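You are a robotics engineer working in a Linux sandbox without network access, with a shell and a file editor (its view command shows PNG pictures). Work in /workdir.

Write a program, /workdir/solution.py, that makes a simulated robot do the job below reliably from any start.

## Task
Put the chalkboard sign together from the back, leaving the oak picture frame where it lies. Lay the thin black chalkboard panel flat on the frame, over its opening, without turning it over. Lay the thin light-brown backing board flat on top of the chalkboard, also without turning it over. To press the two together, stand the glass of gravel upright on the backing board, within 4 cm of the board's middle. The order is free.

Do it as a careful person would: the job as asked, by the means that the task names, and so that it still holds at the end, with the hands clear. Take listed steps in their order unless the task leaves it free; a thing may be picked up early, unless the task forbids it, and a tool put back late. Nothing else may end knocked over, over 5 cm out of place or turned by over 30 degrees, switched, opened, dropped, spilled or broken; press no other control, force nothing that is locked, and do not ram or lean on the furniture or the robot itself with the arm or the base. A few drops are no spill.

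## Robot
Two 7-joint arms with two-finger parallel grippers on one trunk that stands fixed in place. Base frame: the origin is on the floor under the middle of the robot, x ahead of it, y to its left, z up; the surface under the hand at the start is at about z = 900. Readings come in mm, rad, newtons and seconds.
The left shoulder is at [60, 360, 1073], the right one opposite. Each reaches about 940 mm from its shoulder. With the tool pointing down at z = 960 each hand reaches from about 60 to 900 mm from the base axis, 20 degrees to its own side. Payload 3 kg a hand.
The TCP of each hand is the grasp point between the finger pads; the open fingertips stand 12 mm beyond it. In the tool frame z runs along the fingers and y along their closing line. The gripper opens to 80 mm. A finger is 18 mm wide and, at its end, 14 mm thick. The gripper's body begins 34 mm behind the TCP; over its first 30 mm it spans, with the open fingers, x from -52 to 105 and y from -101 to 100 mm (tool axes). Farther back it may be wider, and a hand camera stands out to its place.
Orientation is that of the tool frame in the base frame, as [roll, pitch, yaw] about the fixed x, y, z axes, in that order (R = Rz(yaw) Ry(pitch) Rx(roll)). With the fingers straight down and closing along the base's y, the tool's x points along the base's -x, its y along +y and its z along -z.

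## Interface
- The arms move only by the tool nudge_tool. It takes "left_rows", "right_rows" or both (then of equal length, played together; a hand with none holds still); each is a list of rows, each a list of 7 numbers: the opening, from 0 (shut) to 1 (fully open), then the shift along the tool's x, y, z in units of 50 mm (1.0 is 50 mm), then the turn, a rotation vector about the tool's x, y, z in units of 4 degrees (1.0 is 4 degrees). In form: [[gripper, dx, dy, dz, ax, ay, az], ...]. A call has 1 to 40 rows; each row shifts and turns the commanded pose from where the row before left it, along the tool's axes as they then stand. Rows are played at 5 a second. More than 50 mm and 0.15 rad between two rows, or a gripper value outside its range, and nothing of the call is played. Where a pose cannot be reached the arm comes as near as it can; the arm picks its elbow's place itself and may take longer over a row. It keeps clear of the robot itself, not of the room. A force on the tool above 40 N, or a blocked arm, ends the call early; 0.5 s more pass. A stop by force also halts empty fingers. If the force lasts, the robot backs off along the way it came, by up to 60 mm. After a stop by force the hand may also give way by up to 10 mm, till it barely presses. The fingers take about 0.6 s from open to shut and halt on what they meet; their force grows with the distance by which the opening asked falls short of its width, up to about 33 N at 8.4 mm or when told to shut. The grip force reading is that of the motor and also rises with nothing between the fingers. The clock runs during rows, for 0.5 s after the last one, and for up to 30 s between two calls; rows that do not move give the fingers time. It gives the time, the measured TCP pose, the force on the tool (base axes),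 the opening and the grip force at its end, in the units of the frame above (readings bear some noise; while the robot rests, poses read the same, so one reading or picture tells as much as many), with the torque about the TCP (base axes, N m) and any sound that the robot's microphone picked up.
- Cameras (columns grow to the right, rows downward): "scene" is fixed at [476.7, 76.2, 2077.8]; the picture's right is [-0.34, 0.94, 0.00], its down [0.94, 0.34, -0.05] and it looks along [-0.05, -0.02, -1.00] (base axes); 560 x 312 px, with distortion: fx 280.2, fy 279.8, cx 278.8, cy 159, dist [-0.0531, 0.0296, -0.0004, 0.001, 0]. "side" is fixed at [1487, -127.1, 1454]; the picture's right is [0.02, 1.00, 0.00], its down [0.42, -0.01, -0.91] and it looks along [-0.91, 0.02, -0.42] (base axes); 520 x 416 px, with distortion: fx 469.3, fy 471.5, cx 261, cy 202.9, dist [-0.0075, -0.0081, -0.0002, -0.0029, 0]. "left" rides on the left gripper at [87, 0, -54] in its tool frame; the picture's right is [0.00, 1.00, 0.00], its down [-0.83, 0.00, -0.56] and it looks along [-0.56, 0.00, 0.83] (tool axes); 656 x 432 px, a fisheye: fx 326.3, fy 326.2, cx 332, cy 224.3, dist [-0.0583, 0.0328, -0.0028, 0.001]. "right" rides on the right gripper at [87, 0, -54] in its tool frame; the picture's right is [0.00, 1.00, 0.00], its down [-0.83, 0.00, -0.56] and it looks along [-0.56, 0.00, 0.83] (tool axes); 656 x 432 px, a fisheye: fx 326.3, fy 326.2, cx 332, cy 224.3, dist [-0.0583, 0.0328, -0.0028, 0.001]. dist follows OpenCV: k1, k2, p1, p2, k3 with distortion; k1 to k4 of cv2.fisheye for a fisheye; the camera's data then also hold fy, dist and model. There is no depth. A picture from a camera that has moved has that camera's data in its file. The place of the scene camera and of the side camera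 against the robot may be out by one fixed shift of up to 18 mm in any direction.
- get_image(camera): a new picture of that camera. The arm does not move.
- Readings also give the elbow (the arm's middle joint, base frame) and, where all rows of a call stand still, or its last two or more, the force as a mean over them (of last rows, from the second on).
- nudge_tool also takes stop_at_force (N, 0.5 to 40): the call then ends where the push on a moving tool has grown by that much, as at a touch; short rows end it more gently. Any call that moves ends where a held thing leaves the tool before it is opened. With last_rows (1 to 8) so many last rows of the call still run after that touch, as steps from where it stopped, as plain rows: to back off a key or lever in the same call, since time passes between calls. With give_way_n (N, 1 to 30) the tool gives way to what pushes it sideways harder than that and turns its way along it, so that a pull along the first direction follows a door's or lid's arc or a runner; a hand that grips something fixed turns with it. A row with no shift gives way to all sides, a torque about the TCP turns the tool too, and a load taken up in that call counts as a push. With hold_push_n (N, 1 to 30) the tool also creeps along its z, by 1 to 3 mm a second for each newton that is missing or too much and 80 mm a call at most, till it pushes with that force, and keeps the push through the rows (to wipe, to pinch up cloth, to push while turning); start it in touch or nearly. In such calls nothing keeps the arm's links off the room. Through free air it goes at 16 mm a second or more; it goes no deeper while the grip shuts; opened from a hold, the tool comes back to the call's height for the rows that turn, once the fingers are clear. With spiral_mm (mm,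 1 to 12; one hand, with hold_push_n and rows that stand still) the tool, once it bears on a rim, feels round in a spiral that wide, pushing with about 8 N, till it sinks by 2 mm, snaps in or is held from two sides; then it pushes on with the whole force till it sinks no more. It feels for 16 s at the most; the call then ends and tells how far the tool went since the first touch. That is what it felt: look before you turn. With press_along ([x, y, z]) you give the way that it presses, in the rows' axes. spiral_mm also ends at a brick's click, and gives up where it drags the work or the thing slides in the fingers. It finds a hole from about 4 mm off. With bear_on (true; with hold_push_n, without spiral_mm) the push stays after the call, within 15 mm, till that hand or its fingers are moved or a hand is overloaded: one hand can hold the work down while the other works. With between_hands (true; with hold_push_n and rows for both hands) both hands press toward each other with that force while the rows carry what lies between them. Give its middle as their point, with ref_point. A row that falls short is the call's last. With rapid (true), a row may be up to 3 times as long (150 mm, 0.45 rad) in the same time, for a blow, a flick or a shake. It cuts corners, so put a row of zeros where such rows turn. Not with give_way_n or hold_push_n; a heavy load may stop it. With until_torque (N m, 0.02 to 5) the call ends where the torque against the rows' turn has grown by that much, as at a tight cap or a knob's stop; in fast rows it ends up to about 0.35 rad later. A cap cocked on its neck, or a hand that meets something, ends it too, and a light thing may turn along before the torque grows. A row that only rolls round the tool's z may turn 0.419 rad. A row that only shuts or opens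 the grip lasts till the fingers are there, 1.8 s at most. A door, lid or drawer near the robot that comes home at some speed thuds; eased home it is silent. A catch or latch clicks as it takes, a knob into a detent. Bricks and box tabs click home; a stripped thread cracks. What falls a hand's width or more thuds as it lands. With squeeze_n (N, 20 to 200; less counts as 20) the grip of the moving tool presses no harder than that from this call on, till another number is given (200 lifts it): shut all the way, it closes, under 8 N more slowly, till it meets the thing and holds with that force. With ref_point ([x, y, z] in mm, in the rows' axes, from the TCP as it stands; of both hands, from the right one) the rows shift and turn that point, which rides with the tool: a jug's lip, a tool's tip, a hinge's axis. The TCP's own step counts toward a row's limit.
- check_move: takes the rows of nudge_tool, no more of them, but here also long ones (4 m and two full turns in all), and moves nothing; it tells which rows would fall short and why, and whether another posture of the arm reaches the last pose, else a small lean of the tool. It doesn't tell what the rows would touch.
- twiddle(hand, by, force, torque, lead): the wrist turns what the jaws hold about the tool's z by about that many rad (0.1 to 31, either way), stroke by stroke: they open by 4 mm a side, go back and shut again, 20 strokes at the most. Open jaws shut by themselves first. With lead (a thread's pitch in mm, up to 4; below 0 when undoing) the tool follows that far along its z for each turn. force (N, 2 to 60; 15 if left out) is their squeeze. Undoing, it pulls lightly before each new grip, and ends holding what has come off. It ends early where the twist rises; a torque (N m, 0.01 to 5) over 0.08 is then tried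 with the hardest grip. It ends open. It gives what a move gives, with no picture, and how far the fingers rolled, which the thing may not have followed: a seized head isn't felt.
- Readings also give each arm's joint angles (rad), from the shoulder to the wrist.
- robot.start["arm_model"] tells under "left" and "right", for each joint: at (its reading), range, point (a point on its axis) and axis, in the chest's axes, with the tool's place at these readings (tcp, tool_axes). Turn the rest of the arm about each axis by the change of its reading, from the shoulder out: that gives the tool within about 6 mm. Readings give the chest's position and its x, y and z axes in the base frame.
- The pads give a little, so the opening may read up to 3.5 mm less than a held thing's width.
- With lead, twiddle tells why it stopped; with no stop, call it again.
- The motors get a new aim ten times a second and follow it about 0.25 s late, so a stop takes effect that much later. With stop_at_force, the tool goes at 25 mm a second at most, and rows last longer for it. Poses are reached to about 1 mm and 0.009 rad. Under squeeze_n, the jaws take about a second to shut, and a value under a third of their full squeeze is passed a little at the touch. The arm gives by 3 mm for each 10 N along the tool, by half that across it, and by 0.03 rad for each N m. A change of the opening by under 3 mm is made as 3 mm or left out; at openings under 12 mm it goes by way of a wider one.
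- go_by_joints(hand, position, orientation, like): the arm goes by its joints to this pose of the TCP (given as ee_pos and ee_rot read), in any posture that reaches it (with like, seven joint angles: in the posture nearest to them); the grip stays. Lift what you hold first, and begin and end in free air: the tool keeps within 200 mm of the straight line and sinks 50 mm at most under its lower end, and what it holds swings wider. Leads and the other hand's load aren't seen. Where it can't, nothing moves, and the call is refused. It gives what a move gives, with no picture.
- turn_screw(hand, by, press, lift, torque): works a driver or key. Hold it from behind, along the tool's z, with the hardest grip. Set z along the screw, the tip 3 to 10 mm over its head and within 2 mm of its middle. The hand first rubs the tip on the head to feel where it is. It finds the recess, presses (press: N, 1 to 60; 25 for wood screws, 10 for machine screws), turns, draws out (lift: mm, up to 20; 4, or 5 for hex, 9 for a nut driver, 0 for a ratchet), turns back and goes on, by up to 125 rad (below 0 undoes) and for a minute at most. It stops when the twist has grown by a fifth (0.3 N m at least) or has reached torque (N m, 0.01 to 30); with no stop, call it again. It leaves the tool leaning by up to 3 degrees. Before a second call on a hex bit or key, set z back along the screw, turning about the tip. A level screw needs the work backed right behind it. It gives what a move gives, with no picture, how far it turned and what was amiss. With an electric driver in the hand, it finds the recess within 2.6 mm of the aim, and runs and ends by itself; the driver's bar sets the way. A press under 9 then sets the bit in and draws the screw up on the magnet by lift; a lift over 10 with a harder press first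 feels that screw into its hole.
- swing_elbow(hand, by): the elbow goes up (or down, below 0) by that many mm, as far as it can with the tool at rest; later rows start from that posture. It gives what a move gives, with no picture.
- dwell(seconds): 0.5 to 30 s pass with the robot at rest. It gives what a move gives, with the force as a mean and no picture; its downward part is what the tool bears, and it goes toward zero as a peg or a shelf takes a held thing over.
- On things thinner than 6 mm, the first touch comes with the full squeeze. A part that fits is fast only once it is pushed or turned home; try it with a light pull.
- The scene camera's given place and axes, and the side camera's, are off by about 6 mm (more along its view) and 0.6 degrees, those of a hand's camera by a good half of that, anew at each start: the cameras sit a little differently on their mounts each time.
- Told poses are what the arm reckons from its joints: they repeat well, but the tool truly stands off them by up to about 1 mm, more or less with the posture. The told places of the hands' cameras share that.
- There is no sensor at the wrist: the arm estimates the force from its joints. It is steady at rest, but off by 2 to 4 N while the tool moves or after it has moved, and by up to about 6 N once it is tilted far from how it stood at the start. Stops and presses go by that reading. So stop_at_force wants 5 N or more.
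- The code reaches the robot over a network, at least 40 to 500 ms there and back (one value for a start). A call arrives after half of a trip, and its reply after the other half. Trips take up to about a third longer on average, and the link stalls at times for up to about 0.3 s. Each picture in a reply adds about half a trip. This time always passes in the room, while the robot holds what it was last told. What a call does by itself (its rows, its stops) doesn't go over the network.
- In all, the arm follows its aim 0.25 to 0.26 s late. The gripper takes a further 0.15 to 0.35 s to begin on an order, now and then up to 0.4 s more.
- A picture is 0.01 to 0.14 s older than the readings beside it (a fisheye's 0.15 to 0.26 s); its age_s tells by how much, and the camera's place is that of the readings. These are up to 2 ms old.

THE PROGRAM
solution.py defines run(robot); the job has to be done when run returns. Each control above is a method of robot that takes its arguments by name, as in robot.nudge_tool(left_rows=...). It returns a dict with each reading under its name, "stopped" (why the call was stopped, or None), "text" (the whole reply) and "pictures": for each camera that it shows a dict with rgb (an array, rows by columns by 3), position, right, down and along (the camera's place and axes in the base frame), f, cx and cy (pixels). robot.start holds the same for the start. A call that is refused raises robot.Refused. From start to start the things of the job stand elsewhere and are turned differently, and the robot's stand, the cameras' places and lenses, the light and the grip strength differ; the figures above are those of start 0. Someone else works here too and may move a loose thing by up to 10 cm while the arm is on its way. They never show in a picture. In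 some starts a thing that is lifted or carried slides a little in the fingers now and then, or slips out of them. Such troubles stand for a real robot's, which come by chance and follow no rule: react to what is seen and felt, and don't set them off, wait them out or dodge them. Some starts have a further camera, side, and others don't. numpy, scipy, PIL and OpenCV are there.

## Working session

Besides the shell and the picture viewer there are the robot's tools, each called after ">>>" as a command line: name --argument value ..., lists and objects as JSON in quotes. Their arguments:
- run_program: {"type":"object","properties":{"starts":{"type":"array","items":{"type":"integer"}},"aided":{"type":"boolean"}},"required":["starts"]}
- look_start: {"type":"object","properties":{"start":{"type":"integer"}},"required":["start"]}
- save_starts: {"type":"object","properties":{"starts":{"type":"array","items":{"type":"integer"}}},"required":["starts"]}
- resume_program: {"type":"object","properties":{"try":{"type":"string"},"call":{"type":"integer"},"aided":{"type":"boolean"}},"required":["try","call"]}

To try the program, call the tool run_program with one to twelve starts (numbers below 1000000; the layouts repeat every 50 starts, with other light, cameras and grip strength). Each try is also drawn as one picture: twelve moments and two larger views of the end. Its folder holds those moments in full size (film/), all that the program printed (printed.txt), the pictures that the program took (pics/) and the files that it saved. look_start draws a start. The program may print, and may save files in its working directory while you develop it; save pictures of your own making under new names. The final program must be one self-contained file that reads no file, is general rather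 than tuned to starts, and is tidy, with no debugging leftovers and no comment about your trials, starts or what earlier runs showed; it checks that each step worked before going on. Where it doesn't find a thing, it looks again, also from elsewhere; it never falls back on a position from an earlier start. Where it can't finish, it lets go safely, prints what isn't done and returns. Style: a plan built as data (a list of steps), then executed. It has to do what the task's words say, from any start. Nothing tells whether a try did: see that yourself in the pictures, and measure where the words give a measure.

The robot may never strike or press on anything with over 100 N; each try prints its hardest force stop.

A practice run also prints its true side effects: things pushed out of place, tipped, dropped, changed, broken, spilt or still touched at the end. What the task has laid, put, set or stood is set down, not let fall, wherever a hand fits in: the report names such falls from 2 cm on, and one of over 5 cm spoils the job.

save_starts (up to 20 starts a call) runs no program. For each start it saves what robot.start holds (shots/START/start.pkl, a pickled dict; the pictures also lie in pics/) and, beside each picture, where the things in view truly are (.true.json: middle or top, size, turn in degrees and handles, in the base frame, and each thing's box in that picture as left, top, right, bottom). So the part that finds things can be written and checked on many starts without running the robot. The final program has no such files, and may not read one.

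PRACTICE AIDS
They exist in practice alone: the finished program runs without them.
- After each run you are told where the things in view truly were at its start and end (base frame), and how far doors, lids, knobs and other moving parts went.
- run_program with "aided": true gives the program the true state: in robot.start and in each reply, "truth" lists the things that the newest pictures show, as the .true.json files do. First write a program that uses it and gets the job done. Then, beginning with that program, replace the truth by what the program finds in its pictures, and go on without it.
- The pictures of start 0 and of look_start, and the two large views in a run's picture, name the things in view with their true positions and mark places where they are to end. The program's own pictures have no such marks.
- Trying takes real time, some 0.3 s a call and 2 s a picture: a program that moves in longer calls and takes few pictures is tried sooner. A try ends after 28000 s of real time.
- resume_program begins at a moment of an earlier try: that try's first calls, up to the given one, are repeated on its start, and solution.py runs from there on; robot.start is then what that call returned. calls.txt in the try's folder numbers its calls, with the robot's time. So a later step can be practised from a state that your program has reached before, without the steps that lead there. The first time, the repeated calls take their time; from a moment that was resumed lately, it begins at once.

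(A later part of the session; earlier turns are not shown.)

```bash
cd /workdir; cat src/d_plan.py
```

```text
# ---------------------------------------------------------------- planning

CARRY_Z = 1060.0            # a level hand's body clears the frame from here
GRIP_DEPTH = 12.0           # of the TCP inside a panel's edge
STAND_OFF = 50.0            # from where a level hand comes to its grip
PINCH_OPENING = 0.4
LAY_RISE = 85.0             # of a panel's held edge when its far edge comes down
HOVER = 22.0
RESTING_Z = {'chalkboard': LEDGE_Z + PANEL_THICK, 'backing board': LEDGE_Z + 2 * PANEL_THICK}
STRAIGHT_DOWN = pointing(0, np.pi / 2)
CARRY_CIRCLES = ((350, CARRY_Z), (325, CARRY_Z), (400, CARRY_Z), (350, 1150))
CARRY_STATIONS = ([(40, 80)], [(40, 80), (-10, 90)], [(40, 64), (5, 86)], [(45, 55), (15, 72), (-10, 85)],
                  [(40, 70), (0, 90), (-45, 50)], [(40, 70), (0, 90), (-35, 65), (-60, 25)],
                  [(45, 95), (0, 100), (-35, 85)])
LAYING_GRIPS = ([(0, 0), (-25, -10), (-40, -15)], [(25, 10)], [(40, 15)], [(60, 15)], [(80, 15)], [(100, 15)])

PANEL_POINTS = np.array([(x * PANEL_HALF[0], y * PANEL_HALF[1], 0) for x, y in product(np.linspace(-1, 1, 25), repeat=2)
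                         if max(abs(x), abs(y)) == 1 or x % 0.5 == y % 0.5 == 0])
GLASS_POINTS = np.array([GLASS_RADIUS * heading(a) + UP * z for a in rad(np.arange(0, 360, 30)) for z in (0, 50, 100)])


@dataclass
class Edge:
    """A place on a panel's edge at which a level hand takes it."""
    index: int              # which of sides_of()
    offset: float = 0.0     # from the edge's middle, anticlockwise round the panel
    slant: float = 0.0      # of the hand from the edge's normal, anticlockwise

    def of(self, panel):
        return sides_of(panel, PANEL_HALF)[self.index]

    def grip(self, hand, panel):
        normal, direction, distance, _ = self.of(panel)
        point = panel.p + (distance - GRIP_DEPTH) * normal + self.offset * direction
        return level_hand(hand, point + UP * 0.5, -turn(UP, self.slant) @ normal)


def sides_facing(hand, pose, degrees):
    """A rectangle's sides, first those that face a bearing counted toward the hand's side."""
    return np.argsort([-normal @ heading(SIDE[hand] * rad(degrees)) for normal, *_ in sides_of(pose, PANEL_HALF)])


def pinches():
    """Places all round a panel at which it may be pinched."""
    for index, sign in product(range(4), (1, -1)):
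        corner = PANEL_HALF[1 - index % 2] - 15
        for offset, slant in [*product((10, 35, 60, 90), (0, 15, -15)), *product([corner], (0, 15, 30, 45))]:
            yield Edge(index, sign * offset, sign * rad(slant))


def ball_gap(some, others):
    return (cdist(some[:, :3], others[:, :3]) - some[:, 3:] - others[:, 3]).min()


def grip_room(hand, table_edge, x, y, azimuth):
    """Room to spare for a level hand at the table's height: from the table, the shoulder and the arm's limits."""
    cos, sin = np.cos(azimuth), np.sin(azimuth)
    table = table_edge - 9 - x - np.maximum(52 * np.abs(sin) - 34 * cos, 10 * np.abs(sin) + 12 * cos)
    shoulder = np.hypot(x - WRIST * cos - SHOULDER[0], SIDE[hand] * (y - WRIST * sin) - SHOULDER[1]) - 252
    swing = 58 - np.degrees(np.abs(wrap(azimuth + SIDE[hand] * rad(48))))
    return np.minimum(np.minimum(table, shoulder / 5), swing)


class SlideMap:
    """How far a panel at the table's edge, at each place and turn, has yet to slide till it can be picked up."""
    STEP_COST = np.linalg.norm(np.mgrid[-1:2, -1:2, -1:2], axis=0)
    BARRED = 1e5

    def __init__(self, planner, hand, name, panel, edges):
        self.hand, self.table_edge, self.z = hand, planner.edge, panel.p[2]
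        self.x, self.y, self.yaw = np.meshgrid(planner.edge + np.arange(38, 87, 6), SIDE[hand] * np.arange(200, 640, 8),
                                               panel.yaw + rad(np.arange(-72, 73, 3)), indexing='ij')
        table = ground((0, 900), (-900, 900), self.z, 3)
        gaps = np.min([solid.distance(table) + 12 * (key == 'clutter') for key, solid in planner.solids.items()
                       if key not in ('table', name)], 0)
        self.gap = np.min([gaps[np.rint(x / 3).astype(int), np.rint(y / 3).astype(int) + 300]
                           for x, y in map(self.placed, PANEL_POINTS)], 0)
        self.pinches = [(edge, self.room(edge)) for edge in pinches()]
        pinch_room = np.max([room for _, room in self.pinches], 0)
        self.toll = 6 * ramp(self.gap, 22, 0) ** 2 + ramp(pinch_room, 10, 0) + self.BARRED * (np.minimum(self.gap, pinch_room) < 0)
        self.ends = np.array([3 * self.toll + abs(edge.offset) / 10 + 12 * ramp(room, 9, 2) + self.BARRED * (room < 2)
                              for edge, room in zip(edges, map(self.room, edges))])
        self.spread()

    def placed(self, point):
        cos, sin = np.cos(self.yaw), np.sin(self.yaw)
        return self.x + cos * point[0] - sin * point[1], self.y + sin * point[0] + cos * point[1]

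    def room(self, edge):
        hold = edge.grip(self.hand, flat(0, 0, 0, 0))
        return grip_room(self.hand, self.table_edge, *self.placed(hold.p), self.yaw + bearing(hold.R[:, 2]))

    def pose(self, cell):
        return flat(self.x[cell], self.y[cell], self.z, self.yaw[cell])

    def nearest(self, panel):
        far = np.hypot(self.x - panel.p[0], self.y - panel.p[1]) + 200 * np.abs(wrap(self.yaw - panel.yaw))
        return np.unravel_index(far.argmin(), far.shape)

    def spread(self):
        self.to_go, before = self.ends.min(0), None
        while not np.array_equal(self.to_go, before):
            before = self.to_go
            self.to_go = np.minimum(before, grey_erosion(before, structure=-self.STEP_COST, mode='nearest') + self.toll)

    def path(self, cell):
        """The cells from this one to the best end."""
        cells, padded = [cell], np.pad(self.to_go, 1, constant_values=np.inf)
        while self.to_go[cell] < self.ends[(..., *cell)].min():
            around = padded[tuple(slice(k, k + 3) for k in cell)] + np.where(self.STEP_COST, self.STEP_COST, np.inf)
            cell = tuple(np.add(cell, np.unravel_index(around.argmin(), around.shape)) - 1)
            cells.append(cell)
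        return cells

    def strike_out(self, which, cell):
        self.ends[(which, *(slice(max(k - 1, 0), k + 2) for k in cell))] = self.BARRED
        self.spread()


def flank_pose(hand):
    """Halfway between pointing down over the table and lying level beside it."""
    lean = turn(UP, SIDE[hand] * rad(20)) @ turn((1, 0, 0), -SIDE[hand] * rad(45))
    return Pose(mirrored(hand, 360, 620, 1130), lean @ STRAIGHT_DOWN)


def round_shoulder(hand, radius, place, direction):
    """A level hand with its wrist on a circle round the shoulder; degrees outward from ahead, and inward."""
    wrist = mirrored(hand, *SHOULDER) + radius * heading(SIDE[hand] * rad(place))
    direction = heading(-SIDE[hand] * rad(direction))
    return level_hand(hand, at_height(wrist + WRIST * direction, CARRY_Z), direction)


def resting_pose(hand, frame, edge, name):
    """The panel in the rebate, its held edge on the side that the hand can reach."""
    poses = [flat(*frame.p[:2], RESTING_Z[name], frame.yaw + half_turn) for half_turn in (0, np.pi)]
    return max(poses, key=lambda pose: edge.of(pose)[0] @ heading(SIDE[hand] * rad(110)))


def propped_pose(rest, edge):
    """The panel with its far edge on the ledge, just short of the wall, and its held edge raised."""
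    normal, direction, distance, _ = edge.of(rest)
    return rest.turned(rest.p - distance * normal, direction, -np.arcsin(LAY_RISE / 2 / distance)).shifted(1.5 * normal)


def release_way(tool, rest, edge):
    """From the opened hand on: lowers the held edge on the lower finger, then draws that finger away."""
    normal, direction, distance, _ = edge.of(rest)
    hinge = rest.p - distance * normal + direction * ((tool.p - rest.p) @ direction)

    def finger_at(reach, height, inside, pitch):
        R = turn(direction, np.arcsin(-tool.R[2, 2]) - rad(pitch)) @ tool.R
        lower = -R[:, 1] * np.sign(R[2, 1])
        tip = hinge + normal * reach + UP * (height - PANEL_THICK) + inside * R[:, 2]
        return Pose(tip - OPENING / 2 * lower - FINGERTIP * R[:, 2], R)

    length = 2 * distance
    lowering = [finger_at(np.sqrt(length ** 2 - height ** 2) - 2, height, inside, pitch)
                for height, inside, pitch in ((41, 16, 30), (28, 10, 48))]
    leaving = [finger_at(length + back, height, 0, 48) for back, height in ((-1, 16.5), (6, 13), (20, 18))]
    return lowering + leaving


class Planner:
    """Knows where things stand and finds ways for the hands among them."""

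    def __init__(self, rig):
        self.rig = rig
        self.edge = self.frame = self.glass = None
        self.panels = {}
        self.solids = {f'{hand} column': Block(flat(*mirrored(hand, *SHOULDER), 0), (0, 0), 66) for hand in SIDE}
        self.solids['table'] = Block(flat(1240, 0, TABLE_Z, 0), (1000, 2000), 6)

    def note_table(self, edge):
        self.edge = edge
        self.solids['table'] = Block(flat(edge + 1000, 0, TABLE_Z, 0), (1000, 2000), 7)

    def note_frame(self, frame):
        self.frame = frame
        self.solids['frame'] = Block(frame.raised_to(FRAME_SHOULDER_Z + 4), FRAME_HALF, 4)
        self.solids['rebate'] = Block(frame.raised_to(FRAME_TOP_Z), np.add(PANEL_HALF, 14), 3)

    def note_panel(self, name, pose):
        self.panels[name] = pose
        self.solids[name] = Block(pose, PANEL_HALF, 4)

    def note_glass(self, foot):
        self.glass = foot
        self.solids['glass'] = Block(flat(*foot[:2], foot[2] + GLASS_HEIGHT - 6, 0), (24, 24), 22)

    def note_obstacles(self, glue_gun, clutter):
        self.solids['glue gun'] = Cloud(glue_gun, 18)
        self.solids['clutter'] = Cloud(np.vstack([clutter, clutter + UP * 18]), 10)

    def over_frame(self, point):
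        return self.solids['rebate'].distance(at_height(point, TABLE_Z)) < 0

    def clear(self, balls, without):
        """Whether balls (step, ball, 4) keep off the solids, or at least come no nearer than they begin."""
        for name, solid in self.solids.items():
            if name not in without:
                gaps = (solid.distance(balls[..., :3]) - balls[..., 3]).min(1)
                if gaps.min() < min(0, gaps[0] - 1):
                    if DEBUG: DEBUG.append(f'{name} {gaps.min():.0f}')
                    return False
        return True

    def slides_clear(self, name, panel, goal):
        """Whether a panel can slide over the table to the goal."""
        points = np.array([pose.place(PANEL_POINTS) for pose in [panel] + steps_between(panel, [goal], 15, 0.08)])
        return self.clear(np.insert(points, 3, 3, axis=-1), ('table', name))

    def walk(self, hand, way, start=None, opening=None, load=None, without=()):
        """The posture at the end of a way, or None if the way is out of reach or blocked.

        The fingers count if their opening is given; `load` holds points of a carried thing, in tool axes.
        """
        arm, other = self.rig.arms[hand], OTHER[hand]
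        start = self.rig.angles(hand) if start is None else start
        poses = [arm.forward(start)[0]]
        poses += steps_between(poses[0], way, 30, 0.14)
        postures = arm.follow(start, poses)
        if postures is None:
            if DEBUG: DEBUG.append('reach')
            return None
        balls = np.array([arm.balls(angles) for angles in postures])
        if opening is not None:
            spread = opening * OPENING / 2
            fingers = [(0, side * (spread + out), z) for side in (-1, 1) for out, z in ((7, 3), (10, -12), (16, -26))]
            balls = np.hstack([balls, [np.insert(pose.place(fingers), 3, 10, axis=1) for pose in poses]])
        if not self.clear(balls, (*without, hand + ' column')):
            return None
        if load is not None:
            carried = np.array([np.insert(pose.place(load), 3, 1, axis=1) for pose in poses])
            if not self.clear(carried, without) or min(map(ball_gap, carried, balls[:, :4])) < 6:
                if DEBUG: DEBUG.append('load')
                return None
            balls = np.hstack([balls, carried])
        others = self.rig.arms[other].balls(self.rig.angles(other))
        gaps = np.array([ball_gap(step, others) for step in balls])
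        if DEBUG and gaps.min() < min(25, gaps[0] - 1): DEBUG.append('other arm')
        return postures[-1] if gaps.min() >= min(25, gaps[0] - 1) else None

    def route(self, hand, goal, opening=1.0):
        """A free way for the empty hand to the goal and the posture there, or (None, None)."""
        here = self.rig.pose(hand)
        high, flank = Pose(mirrored(hand, 440, 400, 1230), STRAIGHT_DOWN), flank_pose(hand)
        for vias, height in product(([], [flank], [high], [flank, high], [high, flank]), (1030, 1150)):
            rise, sink = ([pose.raised_to(height)] if pose.p[2] < height - 5 else [] for pose in (here, goal))
            way = rise + vias + sink + [goal]
            posture = self.walk(hand, way, None, opening)
            if posture is not None:
                return way, posture
        return None, None

    # ---- panels

    def carry_way(self, hand, name, hold, edge, start, loaded=True):
        """From a lifted panel round the shoulder to where it hovers, propped, over the frame.

        `hold` is the tool's pose on the panel. There is no way unless the panel can be laid at its end.
        """
        rest = resting_pose(hand, self.frame, edge, name)
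        propped = propped_pose(rest, edge) @ hold
        load = hold.inverse().place(PANEL_POINTS) if loaded else None
        here = self.rig.arms[hand].forward(start)[0]
        behind = here.backed(WRIST).p[0] < SHOULDER[0] + 50
        lead_in = [(70, 3 - SIDE[hand] * np.degrees(bearing(here.R[:, 2])))] if behind else []
        for (radius, z), stations in product(CARRY_CIRCLES, CARRY_STATIONS):
            way = [here, *(round_shoulder(hand, radius, *station) for station in lead_in + stations),
                   Pose(propped.p, (rest @ hold).R)]
            way = [pose.raised_to(z) for pose in way] + [propped.shifted(UP * HOVER)]
            posture = self.walk(hand, way, start, 0, load, (name,))
            if posture is not None:
                laying = [propped, *release_way(propped, rest, edge)]
                return way if self.walk(hand, laying, posture, without=(name, 'chalkboard')) is not None else None
        return None

    def edges_to_take(self, hand, name, panel):
        """Grips on the edge that will lie on the hand's side of the frame, such as leave room to lay it."""
        arm = self.rig.arms[hand]
        start = arm.with_elbow_raised(arm.posture_for(flank_pose(hand), round_shoulder(hand, 380, 75, 40)))
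        for side, choices in product(sides_facing(hand, self.frame, 85)[:2], LAYING_GRIPS):
            index = next(index for index in sides_facing(hand, panel, 135) if index % 2 == side % 2)
            edges = [Edge(index, SIDE[hand] * offset, SIDE[hand] * rad(slant)) for offset, slant in choices]
            edges = [edge for edge in edges
                     if self.carry_way(hand, name, panel.inverse() @ edge.grip(hand, panel), edge, start, loaded=False)]
            if edges:
                return edges
        return []

    def approach(self, hand, name, grip):
        """The way to just before a level grip at the table's edge and the posture in the grip, or (None, None)."""
        if grip_room(hand, self.edge, *grip.p[:2], bearing(grip.R[:, 2])) < -1:
            return None, None
        way, posture = self.route(hand, grip.backed(STAND_OFF), PINCH_OPENING)
        posture = self.walk(hand, [grip], posture, PINCH_OPENING, without=(name,)) if way else None
        return (None, None) if posture is None else (way, posture)

    def pickup(self, hand, name, panel, edge):
        """The way to just before a grip on the panel and the way to lift it, if it can be carried off from there."""
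        arm, grip = self.rig.arms[hand], edge.grip(hand, panel)
        way, gripping = self.approach(hand, name, grip)
        if not way:
            return None
        hold, wrist = panel.inverse() @ grip, grip.backed(WRIST).p
        outward = at_height(wrist - mirrored(hand, *SHOULDER), 0)
        for first in (grip.shifted(UP * 50), grip.turned(wrist, np.cross(grip.R[:, 2], UP), rad(13))):
            lift = [first, grip.raised_to(CARRY_Z).shifted(unit(outward) * max(0, 350 - np.linalg.norm(outward)))]
            lifted = self.walk(hand, lift, gripping, 0, hold.inverse().place(PANEL_POINTS), (name,))
            if lifted is not None and self.carry_way(hand, name, hold, edge, arm.with_elbow_raised(lifted)):
                return way, lift
        return None

    def sound_path(self, hand, name, edges, slides, cell):
        """A path over the map to a place from which the arm can really take the panel, or None."""
        for _ in range(15):
            if slides.to_go[cell] >= slides.BARRED:
                break
            path = slides.path(cell)
            which = slides.ends[(..., *path[-1])].argmin()
            self.solids[name], kept = Block(slides.pose(path[-1]), PANEL_HALF, 4), self.solids[name]
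            sound = len(path) > 1 and self.pickup(hand, name, slides.pose(path[-1]), edges[which])
            self.solids[name] = kept
            if sound:
                return path
            slides.strike_out(which, path[-1])
        return None

    def turning(self, hand, name, panel, edges, slides):
        """The way to a pinch on the panel and the panel's poses as that pinch takes it along its path, or None."""
        cell = slides.nearest(panel)
        near = np.linalg.norm(slides.pose(cell).p - panel.p) < 8
        path = self.sound_path(hand, name, edges, slides, cell) if near else None
        if not path:
            return None
        choices = []
        for edge, room in slides.pinches:
            least = np.minimum.accumulate([room[cell] for cell in path])
            count = (least >= 0).sum()
            if count > 1:
                choices.append((count + min(least[count - 1], 10) / 20, count, edge))
        for _, count, edge in sorted(choices, key=lambda choice: -choice[0])[:12]:
            slide = [slides.pose(cell) for cell in path[1:count]]
            grips = [edge.grip(hand, pose) for pose in (panel, *slide)]
            way, posture = self.approach(hand, name, grips[0])
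            if way and self.walk(hand, [*grips, grips[-1].backed(STAND_OFF)], posture, 0.4, without=(name,)) is not None:
                return way, edge, slide
        return None

    def dragging(self, name, panel, slides):
        """Where to drag the panel to: a roomy place from which pinches can take it on even if the drag falls short."""
        spin = np.degrees(np.abs(wrap(slides.yaw - panel.yaw)))
        shift = np.hypot(slides.x - panel.p[0], slides.y - panel.p[1])
        worst = maximum_filter(np.minimum(slides.to_go, 100), (3, 3, 5), mode='nearest')
        cost = worst + 0.4 * spin + shift / 16 + 25 * ramp(slides.gap, 30, 0) + 0.3 * np.abs(slides.x - self.edge - 50)
        cost[(spin > 10) | (shift + 3 * spin < 12) | (slides.to_go >= slides.BARRED)] = np.inf
        for index in np.argsort(cost, None)[:min(np.isfinite(cost).sum(), 400)]:
            goal = slides.pose(np.unravel_index(index, cost.shape))
            if self.slides_clear(name, panel, goal):
                return goal
        return None

    def rubbing(self, hand, name, panel, goal):
        """The way to above a place to press on the panel, from where the fingertips can drag it to the goal."""
        spin = wrap(goal.yaw - panel.yaw)
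        places = (0,) if self.over_frame(panel.p) else (35, 10, -15, -40)
        for inward, swing, pitch in product(places, (0, 35, -35), (115, 100, 75)):
            R = pointing(SIDE[hand] * rad(swing) - spin, rad(pitch))
            start = Pose(at_height(panel.p + (inward, 0, 0), panel.p[2] + 15), R)
            end = start.turned(start.p, UP, 2 * spin).shifted(goal.p - panel.p)
            way, posture = self.route(hand, start.shifted(UP * 50)) if end.p[0] > self.edge + 28 else (None, None)
            if way and self.walk(hand, [start, end, end.shifted(UP * 50)], posture) is not None:
                return way, end
        return None

    # ---- the glass

    def glass_grips(self, hand):
        """Grips round the glass just under its rim, the steep and straight ones first."""
        straight = bearing(self.glass - mirrored(hand, *SHOULDER))
        options = product((80, 65, 55, 45, 38), (0, 20, -20, 40, -40, 65, -65), (0, np.pi))
        for pitch, swing, roll in sorted(options, key=lambda o: -o[0] + 0.3 * abs(o[1]) + 8 * o[2]):
            short = (90 - pitch) / 7
            depth = min(22, (31 - (GLASS_RADIUS + 1 - short) * np.cos(rad(pitch))) / np.sin(rad(pitch)))
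            direction = heading(straight + rad(swing))
            point = self.glass + UP * (GLASS_HEIGHT - max(depth, 10)) - short * direction
            yield Pose(point, pointing(bearing(direction), rad(pitch)) @ turn(UP, roll)), direction

    def glass_way(self, hand, grip, foot, start):
        """Carries the gripped glass low up to the frame, then over it to just above `foot`."""
        hold = flat(*self.glass, 0).inverse() @ grip
        load = hold.inverse().place(GLASS_POINTS)
        straight = wrap(bearing(foot - mirrored(hand, *SHOULDER)) - bearing(grip.R[:, 2]))
        line = self.glass + np.linspace(0, 1, 60)[:, None] * at_height(foot - self.glass, 0)
        last_low = line[max(0, np.argmax(self.solids['frame'].distance(line) < GLASS_RADIUS + 25) - 1)]
        for swing, stop, rise in product((0, straight / 2, straight), (last_low, self.glass), (18, 45, 90)):
            high = foot[2] + rise
            way = [flat(*self.glass + 18 * UP, 0), flat(*stop + 18 * UP, 0), flat(*stop[:2], high, 0),
                   flat(*foot[:2], high, swing), flat(*foot + 12 * UP, swing)]
            way = [pose @ hold for pose in way]
            posture = self.walk(hand, way, start, None, load, ('glass',))
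            if posture is not None and self.walk(hand, [way[-1].backed(90)], posture, without=('glass',)) is not None:
                return way
        return None

    def glass_pickup(self, hand, foot):
        """The way to above the glass, the place just short of it to which the hand sinks, and the grip."""
        for grip, direction in self.glass_grips(hand):
            if np.linalg.norm(grip.backed(WRIST).p - mirrored(hand, *SHOULDER)) > 810:
                continue
            before = grip.shifted(-28 * direction)
            way, posture = self.route(hand, before.raised_to(self.glass[2] + GLASS_HEIGHT + 45))
            posture = self.walk(hand, [before, grip], posture, 1, without=('glass',)) if way else None
            if posture is not None and self.glass_way(hand, grip, foot, posture):
                return way, before, grip
        return None
```

```bash
cd /workdir; cat src/e_job.py
```

```text
# ---------------------------------------------------------------- the job

PANELS = ('chalkboard', 'backing board')
ON_TABLE_Z = TABLE_Z + PANEL_THICK
WIGGLE = np.array([(0, 0, 0), (1, 1, 0), (-1, 1, 0), (-1, -1, 0), (1, -1, 0), (0, 0, 0)])


def overview(hand, shift=(0, 0, 0)):
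    return eye(mirrored(hand, 470, 300, 1420) + shift, mirrored(hand, 470, 260, TABLE_Z))


def mismatch(one, other):
    """How far apart, at the most, the corners of a panel in these two poses are."""
    return np.linalg.norm((one.p - other.p)[:2]) + np.hypot(*PANEL_HALF) * abs(wrap(one.yaw - other.yaw, np.pi))


@dataclass
class Load:
    """What a hand carries."""
    hand: str
    hold: Pose              # the tool's pose in the thing's axes
    trail: list             # the thing's poses since it was gripped
    edge: Edge = None


class Job:
    """The steps of the job, and what is known between them."""

    def __init__(self, robot):
        self.rig = Rig(robot)
        self.planner = Planner(self.rig)
        self.mounts = {hand: flat(0, 0, 0, 0) for hand in SIDE}
        self.casts = {hand: np.zeros(3) for hand in SIDE}
        self.hands = {}
        self.load = None
        self.finished = set()
        self.setbacks = 0

    # ---- looking

    def view(self, hand, picture=None):
        return View(picture or self.rig.picture(hand), self.mounts[hand], self.casts[hand])

    def reach(self, hand, goal):
        """Takes the empty hand to the goal, if there is a free way, and tells whether there was."""
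        here = self.rig.pose(hand)
        if np.linalg.norm(here.p - goal.p) < 5 and np.abs(here.R - goal.R).max() < 0.03:
            return True
        way, _ = self.planner.route(hand, goal)
        if way:
            self.rig.move(hand, way)
        return bool(way)

    def park(self, hand):
        if not self.reach(hand, overview(hand)):
            raise Setback(f'there is no free way back for the {hand} hand')
        self.rig.raise_elbow(hand)

    def views(self, hand, target, places):
        """Views of the target from one place after the other, as far as the hand can get there."""
        for place in places:
            if self.reach(hand, eye(np.array(place, float), target)):
                yield self.view(hand)

    def search_panel(self, name, views):
        """Finds the panel, lying on the table or on the frame, in the first view that shows it."""
        for view in views:
            sightings = [find_panel(view, name, z, self.planner.edge) for z in (ON_TABLE_Z, RESTING_Z[name])]
            sightings = [sighting for sighting, raised in zip(sightings, (False, True))
                         if sighting and self.planner.over_frame(sighting.pose.p) == raised]
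            if sightings:
                self.planner.note_panel(name, max(sightings, key=lambda sighting: len(sighting.edge)).pose)
                return self.planner.panels[name]
        raise Setback(f'the {name} was not found')

    def locate_panel(self, name):
        hand, last = self.hands[name], self.planner.panels[name].p
        x, side = max(last[0], 420), SIDE[hand]
        places = [(x, last[1] - side * 50, 1380), (x + 40, last[1] + side * 50, 1400), (480, side * 150, 1400)]
        return self.search_panel(name, self.views(hand, last, places))

    def frame_views(self, hand):
        x, y, _ = self.planner.frame.p
        shifts = ((0, 50, 1380), (0, 50, 1330), (-40, 100, 1340), (40, 140, 1370), (0, 210, 1400))
        return self.views(hand, self.planner.frame.p, [(min(x, 540) + dx, y + SIDE[hand] * dy, z) for dx, dy, z in shifts])

    def locate_rebate(self, hand):
        """Measures the frame from above: by its opening, or by the chalkboard once that lies in it."""
        last = self.planner.frame
        for view in self.frame_views(hand):
            rough = find_frame(view) or fit_frame(view, last)
            if not rough:
                continue
            if 'chalkboard' not in self.finished:
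                fine = fit_opening(view, rough.pose)
            else:
                fine = fit_panel(view, 'chalkboard', rough.pose.raised_to(RESTING_Z['chalkboard']), reach=14)
                if not fine:
                    self.finished.remove('chalkboard')
                    raise Setback('the chalkboard is not seen in the frame')
            if fine:
                self.planner.note_frame(fine.pose)
                return self.locate_rebate(hand) if np.linalg.norm((fine.pose.p - last.p)[:2]) > 40 else None
        raise Setback('the frame was not found')

    def watch_panel(self, name):
        """Posts the free hand where its camera sees the other one work."""
        watcher = OTHER[self.hands[name]]
        goals = (eye(mirrored(watcher, 450, y, 1400), mirrored(watcher, 390, -300, TABLE_Z)) for y in (60, 130, 200))
        if not any(self.reach(watcher, goal) for goal in goals):
            raise Setback(f'the {watcher} hand has no free way to its lookout')

    def confirm_panel(self, name):
        """Makes sure, through the free hand's camera, that the panel still lies where it is thought to."""
        view, panel = self.view(OTHER[self.hands[name]]), self.planner.panels[name]
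        sighting = fit_panel(view, name, panel) or find_panel(view, name, panel.p[2], self.planner.edge)
        if DEBUG: DEBUG.append(('confirm', sighting and round(mismatch(sighting.pose, panel), 1)))
        if sighting and mismatch(sighting.pose, panel) > 16:
            self.planner.note_panel(name, sighting.pose)
            raise Setback(f'the {name} lies elsewhere now')

    # ---- getting to know the table

    def calibrate(self, hand, name, first):
        """Finds how the hand's camera sits on its mount, from three views of one panel."""
        middle, side = first.pose.p, SIDE[hand]
        x = max(middle[0], 400)
        sightings = [first]
        for place, yaw in (((x, middle[1] + side * 280, 1300), 0), ((x, middle[1] - side * 40, 1300), side * rad(80))):
            places = (np.array(place) - share * mirrored(hand, 0, 70, -20) for share in (0, 1, 2))
            if any(self.reach(hand, eye(place, at_height(place, TABLE_Z), yaw)) for place in places):
                sightings.append(find_panel(self.view(hand), name, ON_TABLE_Z))
        error = mount_error(sightings) if len(sightings) == 3 and all(sightings) else None
        if error is None and self.setbacks < 3:
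            raise Setback(f'the views of the {name} did not agree')
        self.mounts[hand] = self.mounts[hand] @ (error or flat(0, 0, 0, 0))

    def survey(self, _):
        rig, planner = self.rig, self.planner
        shift = 50 * heading(2.4 * self.setbacks) * min(self.setbacks, 1)
        rig.move_all({hand: [rig.pose(hand).raised_to(1260), overview(hand, shift)] for hand in SIDE})
        pictures = {hand: rig.picture(hand) for hand in SIDE}
        for hand, picture in pictures.items():
            self.casts[hand] = self.casts[hand] + self.view(hand, picture).colour_cast()

        calibrated = set()
        for name in PANELS:
            sightings = {hand: find_panel(self.view(hand, pictures[hand]), name, ON_TABLE_Z) for hand in SIDE}
            hand = next((hand for hand in SIDE if sightings[hand] and SIDE[hand] * sightings[hand].pose.p[1] > 0), None)
            if not hand:
                raise Setback(f'the {name} was not found')
            self.hands[name] = hand
            planner.note_panel(name, sightings[hand].pose)
            if hand not in calibrated:
                self.calibrate(hand, name, sightings[hand])
                calibrated.add(hand)

        overviews = {hand: self.view(hand, picture) for hand, picture in pictures.items()}
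        rig.move_all({hand: [eye(mirrored(hand, 560, 220, 1400), mirrored(hand, 780, 120, TABLE_Z))] for hand in SIDE})
        views = [*overviews.values(), *map(self.view, SIDE)]
        frame = next(filter(None, map(find_frame, views)), None)
        glass = next((foot for foot in (find_glass(view, TABLE_Z) for view in views[::-1]) if foot is not None), None)
        if not frame or glass is None:
            raise Setback(f'the {"glass" if frame else "frame"} was not found')
        edges = list(filter(None, (find_table_edge(view, frame.pose) for view in overviews.values())))
        if not edges:
            raise Setback("the table's edge was not found")
        planner.note_table(min(edges))
        planner.note_frame(frame.pose)
        planner.note_glass(glass)
        known = [planner.solids[name] for name in ('frame', 'rebate', 'glass', *PANELS)]
        clutter = [find_clutter(view, planner.edge, known) for view in overviews.values()]
        planner.note_obstacles(find_glue_gun(views),
                               np.vstack([own[SIDE[hand] * own[:, 1] > 150] for hand, own in zip(SIDE, clutter)]))
        self.finished.add('table')

    # ---- sliding a panel

    def touch_down(self, hand, surface_z):
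        """Lowers the fingertips onto a surface at this height."""
        goal = self.rig.pose(hand).raised_to(surface_z + FINGERTIP - 8)
        for _ in range(3):
            touched = self.rig.feel(hand, goal, step=4)
            if self.rig.pose(hand).p[2] < surface_z + FINGERTIP + 12:
                break
        else:
            raise Setback('the fingertips met something too high up')
        if not touched:
            raise Setback('the fingertips met nothing')

    def set_fingertips_on(self, hand, name, goal):
        """Touches the panel where the hand can drag it to the goal from, and gives the hand's pose at the goal."""
        panel = self.planner.panels[name]
        plan = self.planner.rubbing(hand, name, panel, goal)
        if not plan:
            raise Setback(f'there is no free way to press on the {name}')
        self.rig.opening[hand] = 1
        self.rig.move(hand, plan[0])
        self.touch_down(hand, panel.p[2])
        return plan[1]

    def rub(self, hand, way, step):
        """Presses the fingertips on what they touch, slides them along the way and lifts them."""
        start = self.rig.pose(hand)
        rows = self.rig.rests(hand, 3) + self.rig.rows(hand, [pose.raised_to(start.p[2]) for pose in way], step, 0.06)
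        stopped = self.rig.play({hand: rows}, hold_push_n=6, press_along=(start.R.T @ -UP).tolist())
        self.rig.move(hand, [self.rig.pose(hand).shifted(UP * 45)], step=15)
        if stopped:
            raise Setback(f'the fingertips were stopped: {stopped}')

    def drag(self, name, goal):
        end = self.set_fingertips_on(self.hands[name], name, goal)
        self.confirm_panel(name)
        self.rub(self.hands[name], [end], step=8)
        self.planner.note_panel(name, goal)
        self.locate_panel(name)

    def pinch(self, name, way, edge):
        """Comes along the way, slips the fingers over the panel's jutting edge and shuts them."""
        hand, panel = self.hands[name], self.planner.panels[name]
        self.rig.opening[hand] = PINCH_OPENING
        self.rig.move(hand, way)
        self.confirm_panel(name)
        if self.rig.feel(hand, edge.grip(hand, panel), step=5, force=9):
            raise Setback(f'the hand met something on its way to the {name}')
        self.rig.set_fingers(hand, 0)
        if self.rig.width(hand) > 5:
            raise Setback(f'the fingers did not shut on the {name}')

    def turn_panel(self, name, way, edge, slide):
        hand = self.hands[name]
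        self.pinch(name, way, edge)
        self.rig.move(hand, [edge.grip(hand, pose) for pose in slide], step=16, angle=0.06)
        self.planner.note_panel(name, slide[-1])
        self.let_go(hand)

    def let_go(self, hand):
        """Opens the fingers and draws the hand back along them."""
        level = abs(self.rig.pose(hand).R[2, 2]) < 0.2
        self.rig.set_fingers(hand, max(self.rig.opening[hand], PINCH_OPENING) if level else 1, rows=2)
        self.rig.move(hand, [self.rig.pose(hand).backed(STAND_OFF)], step=15)

    def on_frame(self, name):
        return self.planner.over_frame(self.planner.panels[name].p)

    def pickup_of(self, name, edges):
        hand, panel = self.hands[name], self.planner.panels[name]
        plans = ((edge, self.planner.pickup(hand, name, panel, edge)) for edge in edges)
        return next(((edge, *plan) for edge, plan in plans if plan), None)

    def edges_of(self, name):
        edges = self.planner.edges_to_take(self.hands[name], name, self.planner.panels[name])
        if not edges:
            raise Setback(f'the hand has no room to lay the {name} on the frame')
        return edges

    def bring_to_edge(self, name):
        """Drags and turns the panel till a level hand can take it at the table's edge."""
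        hand = self.hands[name]
        self.locate_panel(name)
        if self.on_frame(name):
            return
        self.watch_panel(name)
        for _ in range(10):
            panel, edges = self.planner.panels[name], self.edges_of(name)
            if self.pickup_of(name, edges):
                return
            slides = SlideMap(self.planner, hand, name, panel, edges)
            turning = self.planner.turning(hand, name, panel, edges, slides)
            if turning:
                self.turn_panel(name, *turning)
                continue
            goal = self.planner.dragging(name, panel, slides)
            if not goal:
                break
            self.drag(name, goal)
        raise Setback(f'the {name} could not be brought to where the hand can take it')

    # ---- carrying and laying a panel

    def carry(self, way, step=25, angle=0.07):
        for pose in way:
            self.rig.move(self.load.hand, [pose], step, angle)
            self.load.trail.append(pose @ self.load.hold.inverse())

    def measure_hold(self, name):
        """Finds, through the free hand's camera, how the panel sits in the fingers; tells by how much that changed."""
        load = self.load
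        view, tool = self.view(OTHER[load.hand]), self.rig.pose(load.hand)
        expected = tool @ load.hold.inverse()
        sighting = fit_panel(view, name, expected)
        if not sighting and expected.R[2, 2] > 0.999:
            sighting = find_panel(view, name, expected.p[2])
        if DEBUG: DEBUG.append(('hold', sighting and sighting.pose, expected))
        if not sighting:
            return None
        seen = max((sighting.pose @ flat(0, 0, 0, spin) for spin in (0, np.pi)), key=lambda pose: pose.R[:, 0] @ expected.R[:, 0])
        load.hold = seen.inverse() @ tool
        return mismatch(seen, expected)

    def pick_up_panel(self, name):
        if self.on_frame(name):
            return
        hand, panel = self.hands[name], self.planner.panels[name]
        plan = self.pickup_of(name, self.edges_of(name))
        if not plan:
            raise Setback(f'the hand cannot take the {name} where it lies')
        edge, way, lift = plan
        self.pinch(name, way, edge)
        self.load = Load(hand, panel.inverse() @ self.rig.pose(hand), [panel], edge)
        self.carry(lift, step=15, angle=0.05)
        if fit_panel(self.view(OTHER[hand]), name, panel):
            self.load = None
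            raise Setback(f'the {name} stayed on the table')
        self.rig.raise_elbow(hand)

    def lay_panel(self, name):
        """Carries the panel over the frame, sets its far edge on the ledge and lowers the other."""
        if self.on_frame(name):
            return
        rig, load, hand = self.rig, self.load, self.load.hand
        self.locate_rebate(OTHER[hand])
        way = self.planner.carry_way(hand, name, load.hold, load.edge, rig.angles(hand))
        if not way:
            raise Setback(f'there is no free way to carry the {name}')
        self.carry(way[:-1])
        if self.measure_hold(name) is None:
            self.load = None
            raise Setback(f'the {name} is not seen in the hand')
        rest = resting_pose(hand, self.planner.frame, load.edge, name)
        propped = propped_pose(rest, load.edge)
        for _ in range(3):
            self.carry([propped.shifted(UP * HOVER) @ load.hold], step=12, angle=0.05)
            if (self.measure_hold(name) or 0) < 4:
                break
        rig.move(hand, [propped.shifted(UP * 8) @ load.hold], step=6)
        rig.move(hand, [propped @ load.hold], step=3)
        way = release_way(rig.pose(hand), rest, load.edge)
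        rig.set_fingers(hand, 1, rows=7)
        self.load = None
        self.planner.note_panel(name, rest)
        rig.move(hand, way[:2], step=5, angle=0.04)
        rig.move(hand, way[2:], step=3)
        rig.move(hand, [way[-1].backed(40)], step=15)

    def seat_panel(self, name):
        """The hand that measured the rebate presses on the panel and nudges it till it lies square in there."""
        hand, frame = OTHER[self.hands[name]], self.planner.frame
        self.park(self.hands[name])
        for attempt, allowed in enumerate((0, 2, 2.5, 3, 4, 6)):
            panel = self.search_panel(name, self.frame_views(hand))
            if not self.on_frame(name):
                raise Setback(f'the {name} lies on the table')
            if DEBUG: DEBUG.append(('seat', (panel.p - frame.p)[:2].round(1), float(round(np.degrees(wrap(panel.yaw - frame.yaw, np.pi)), 2))))
            if mismatch(panel, frame) < allowed:
                self.finished.add(name)
                return self.park(hand)
            goal = flat(*frame.p[:2], panel.p[2], panel.yaw + wrap(frame.yaw - panel.yaw, np.pi))
            end = self.set_fingertips_on(hand, name, goal)
            self.rub(hand, [end.shifted(shift * min(1.5 + 0.5 * attempt, 3)) for shift in WIGGLE], step=3)
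        raise Setback(f'the {name} does not settle in the rebate')

    # ---- the glass

    def locate_glass(self, hand):
        """Measures the glass from close above; it may stand on the table or on the board."""
        last = self.planner.glass
        toward = unit(at_height(last - mirrored(hand, *SHOULDER), 0))
        places = [last - back * toward + UP * up for back, up in ((140, 400), (230, 400), (310, 400), (350, 470))]
        for view in self.views(hand, last + UP * 80, places):
            for z in (TABLE_Z, RESTING_Z['backing board']):
                foot = find_glass(view, z)
                if foot is not None and self.planner.over_frame(foot) == (z > TABLE_Z):
                    self.planner.note_glass(foot)
                    return foot
        raise Setback('the glass was not found')

    def glass_goal(self):
        return at_height(self.planner.frame.p, RESTING_Z['backing board'])

    def glass_in_place(self):
        return np.linalg.norm(self.planner.glass - self.glass_goal()) < 25

    def pick_up_glass(self, _):
        rig, planner = self.rig, self.planner
        for hand in sorted(SIDE, key=lambda hand: -SIDE[hand] * planner.glass[1]):
            self.park(OTHER[hand])
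            self.locate_glass(hand)
            if self.glass_in_place():
                return
            plan = planner.glass_pickup(hand, self.glass_goal())
            if plan:
                break
        else:
            raise Setback('neither hand has a free way to the glass')
        way, before, grip = plan
        rig.opening[hand] = 1
        rig.move(hand, way)
        if DEBUG: self.view(hand)
        if rig.feel(hand, before, step=5) or rig.feel(hand, grip, step=4):
            raise Setback('the hand met something on its way round the glass')
        rig.set_fingers(hand, 0, rows=4)
        if abs(rig.width(hand) - 2 * GLASS_RADIUS) > 7:
            raise Setback('the fingers did not shut round the glass')
        stand = flat(*planner.glass, 0)
        self.load = Load(hand, stand.inverse() @ rig.pose(hand), [stand])

    def stand_glass(self, _):
        if self.glass_in_place():
            return
        rig, load, hand = self.rig, self.load, self.load.hand
        way = self.planner.glass_way(hand, rig.pose(hand), self.glass_goal(), rig.angles(hand))
        if not way:
            raise Setback('there is no free way to carry the glass')
        self.carry(way, step=18, angle=0.06)
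        touched = rig.feel(hand, way[-1].shifted(-UP * 22), step=2, force=6)
        if not touched:
            raise Setback('the glass did not touch the board')
        self.planner.note_glass(self.glass_goal())
        self.load = None
        self.let_go(hand)

    def check_sign(self, _):
        hand = min(SIDE, key=lambda hand: self.rig.pose(hand).p[2])
        self.locate_glass(hand)
        if not self.glass_in_place():
            raise Setback("the glass does not stand at the board's middle")
        self.park(hand)
        self.finished.add('glass')

    # ---- after a setback

    def clear_hands(self):
        """Puts back what is carried and draws the hands away."""
        load, self.load = self.load, None
        if load:
            for pose in load.trail[::-1]:
                self.rig.move(load.hand, [pose @ load.hold], step=15, angle=0.05)
        for hand in SIDE:
            if self.rig.pose(hand).p[2] < 1030:
                self.let_go(hand)
            self.rig.opening[hand] = 1


@dataclass
class Step:
    action: callable
    thing: str
    words: str


PLAN = [
    Step(Job.survey, 'table', 'find the things on the table'),
    *(Step(action, name, words.format(name)) for name in PANELS for action, words in (
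        (Job.bring_to_edge, "slide the {} to the table's edge"),
        (Job.pick_up_panel, 'pick up the {}'),
        (Job.lay_panel, 'lay the {} on the frame'),
        (Job.seat_panel, 'seat the {} in the rebate'))),
    Step(Job.pick_up_glass, 'glass', 'pick up the glass'),
    Step(Job.stand_glass, 'glass', 'stand the glass on the backing board'),
    Step(Job.check_sign, 'glass', 'check the sign'),
]
MOST_SETBACKS = 12


def run(robot):
    """Works through the plan; after a setback, the thing in hand is begun afresh."""
    job = Job(robot)
    while True:
        todo = [step for step in PLAN if step.thing not in job.finished]
        if not todo:
            return print('The sign is put together and the glass stands on it.')
        if job.setbacks > MOST_SETBACKS:
            return print('Not done:', '; '.join(step.words for step in todo))
        try:
            for step in todo:
                step.action(job, step.thing)
        except (Setback, robot.Refused) as trouble:
            print(f'Could not {step.words}: {trouble}')
            job.setbacks += 1
            try:
                job.clear_hands()
            except (Setback, robot.Refused) as trouble:
                print(f'Could not clear the hands: {trouble}')
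```

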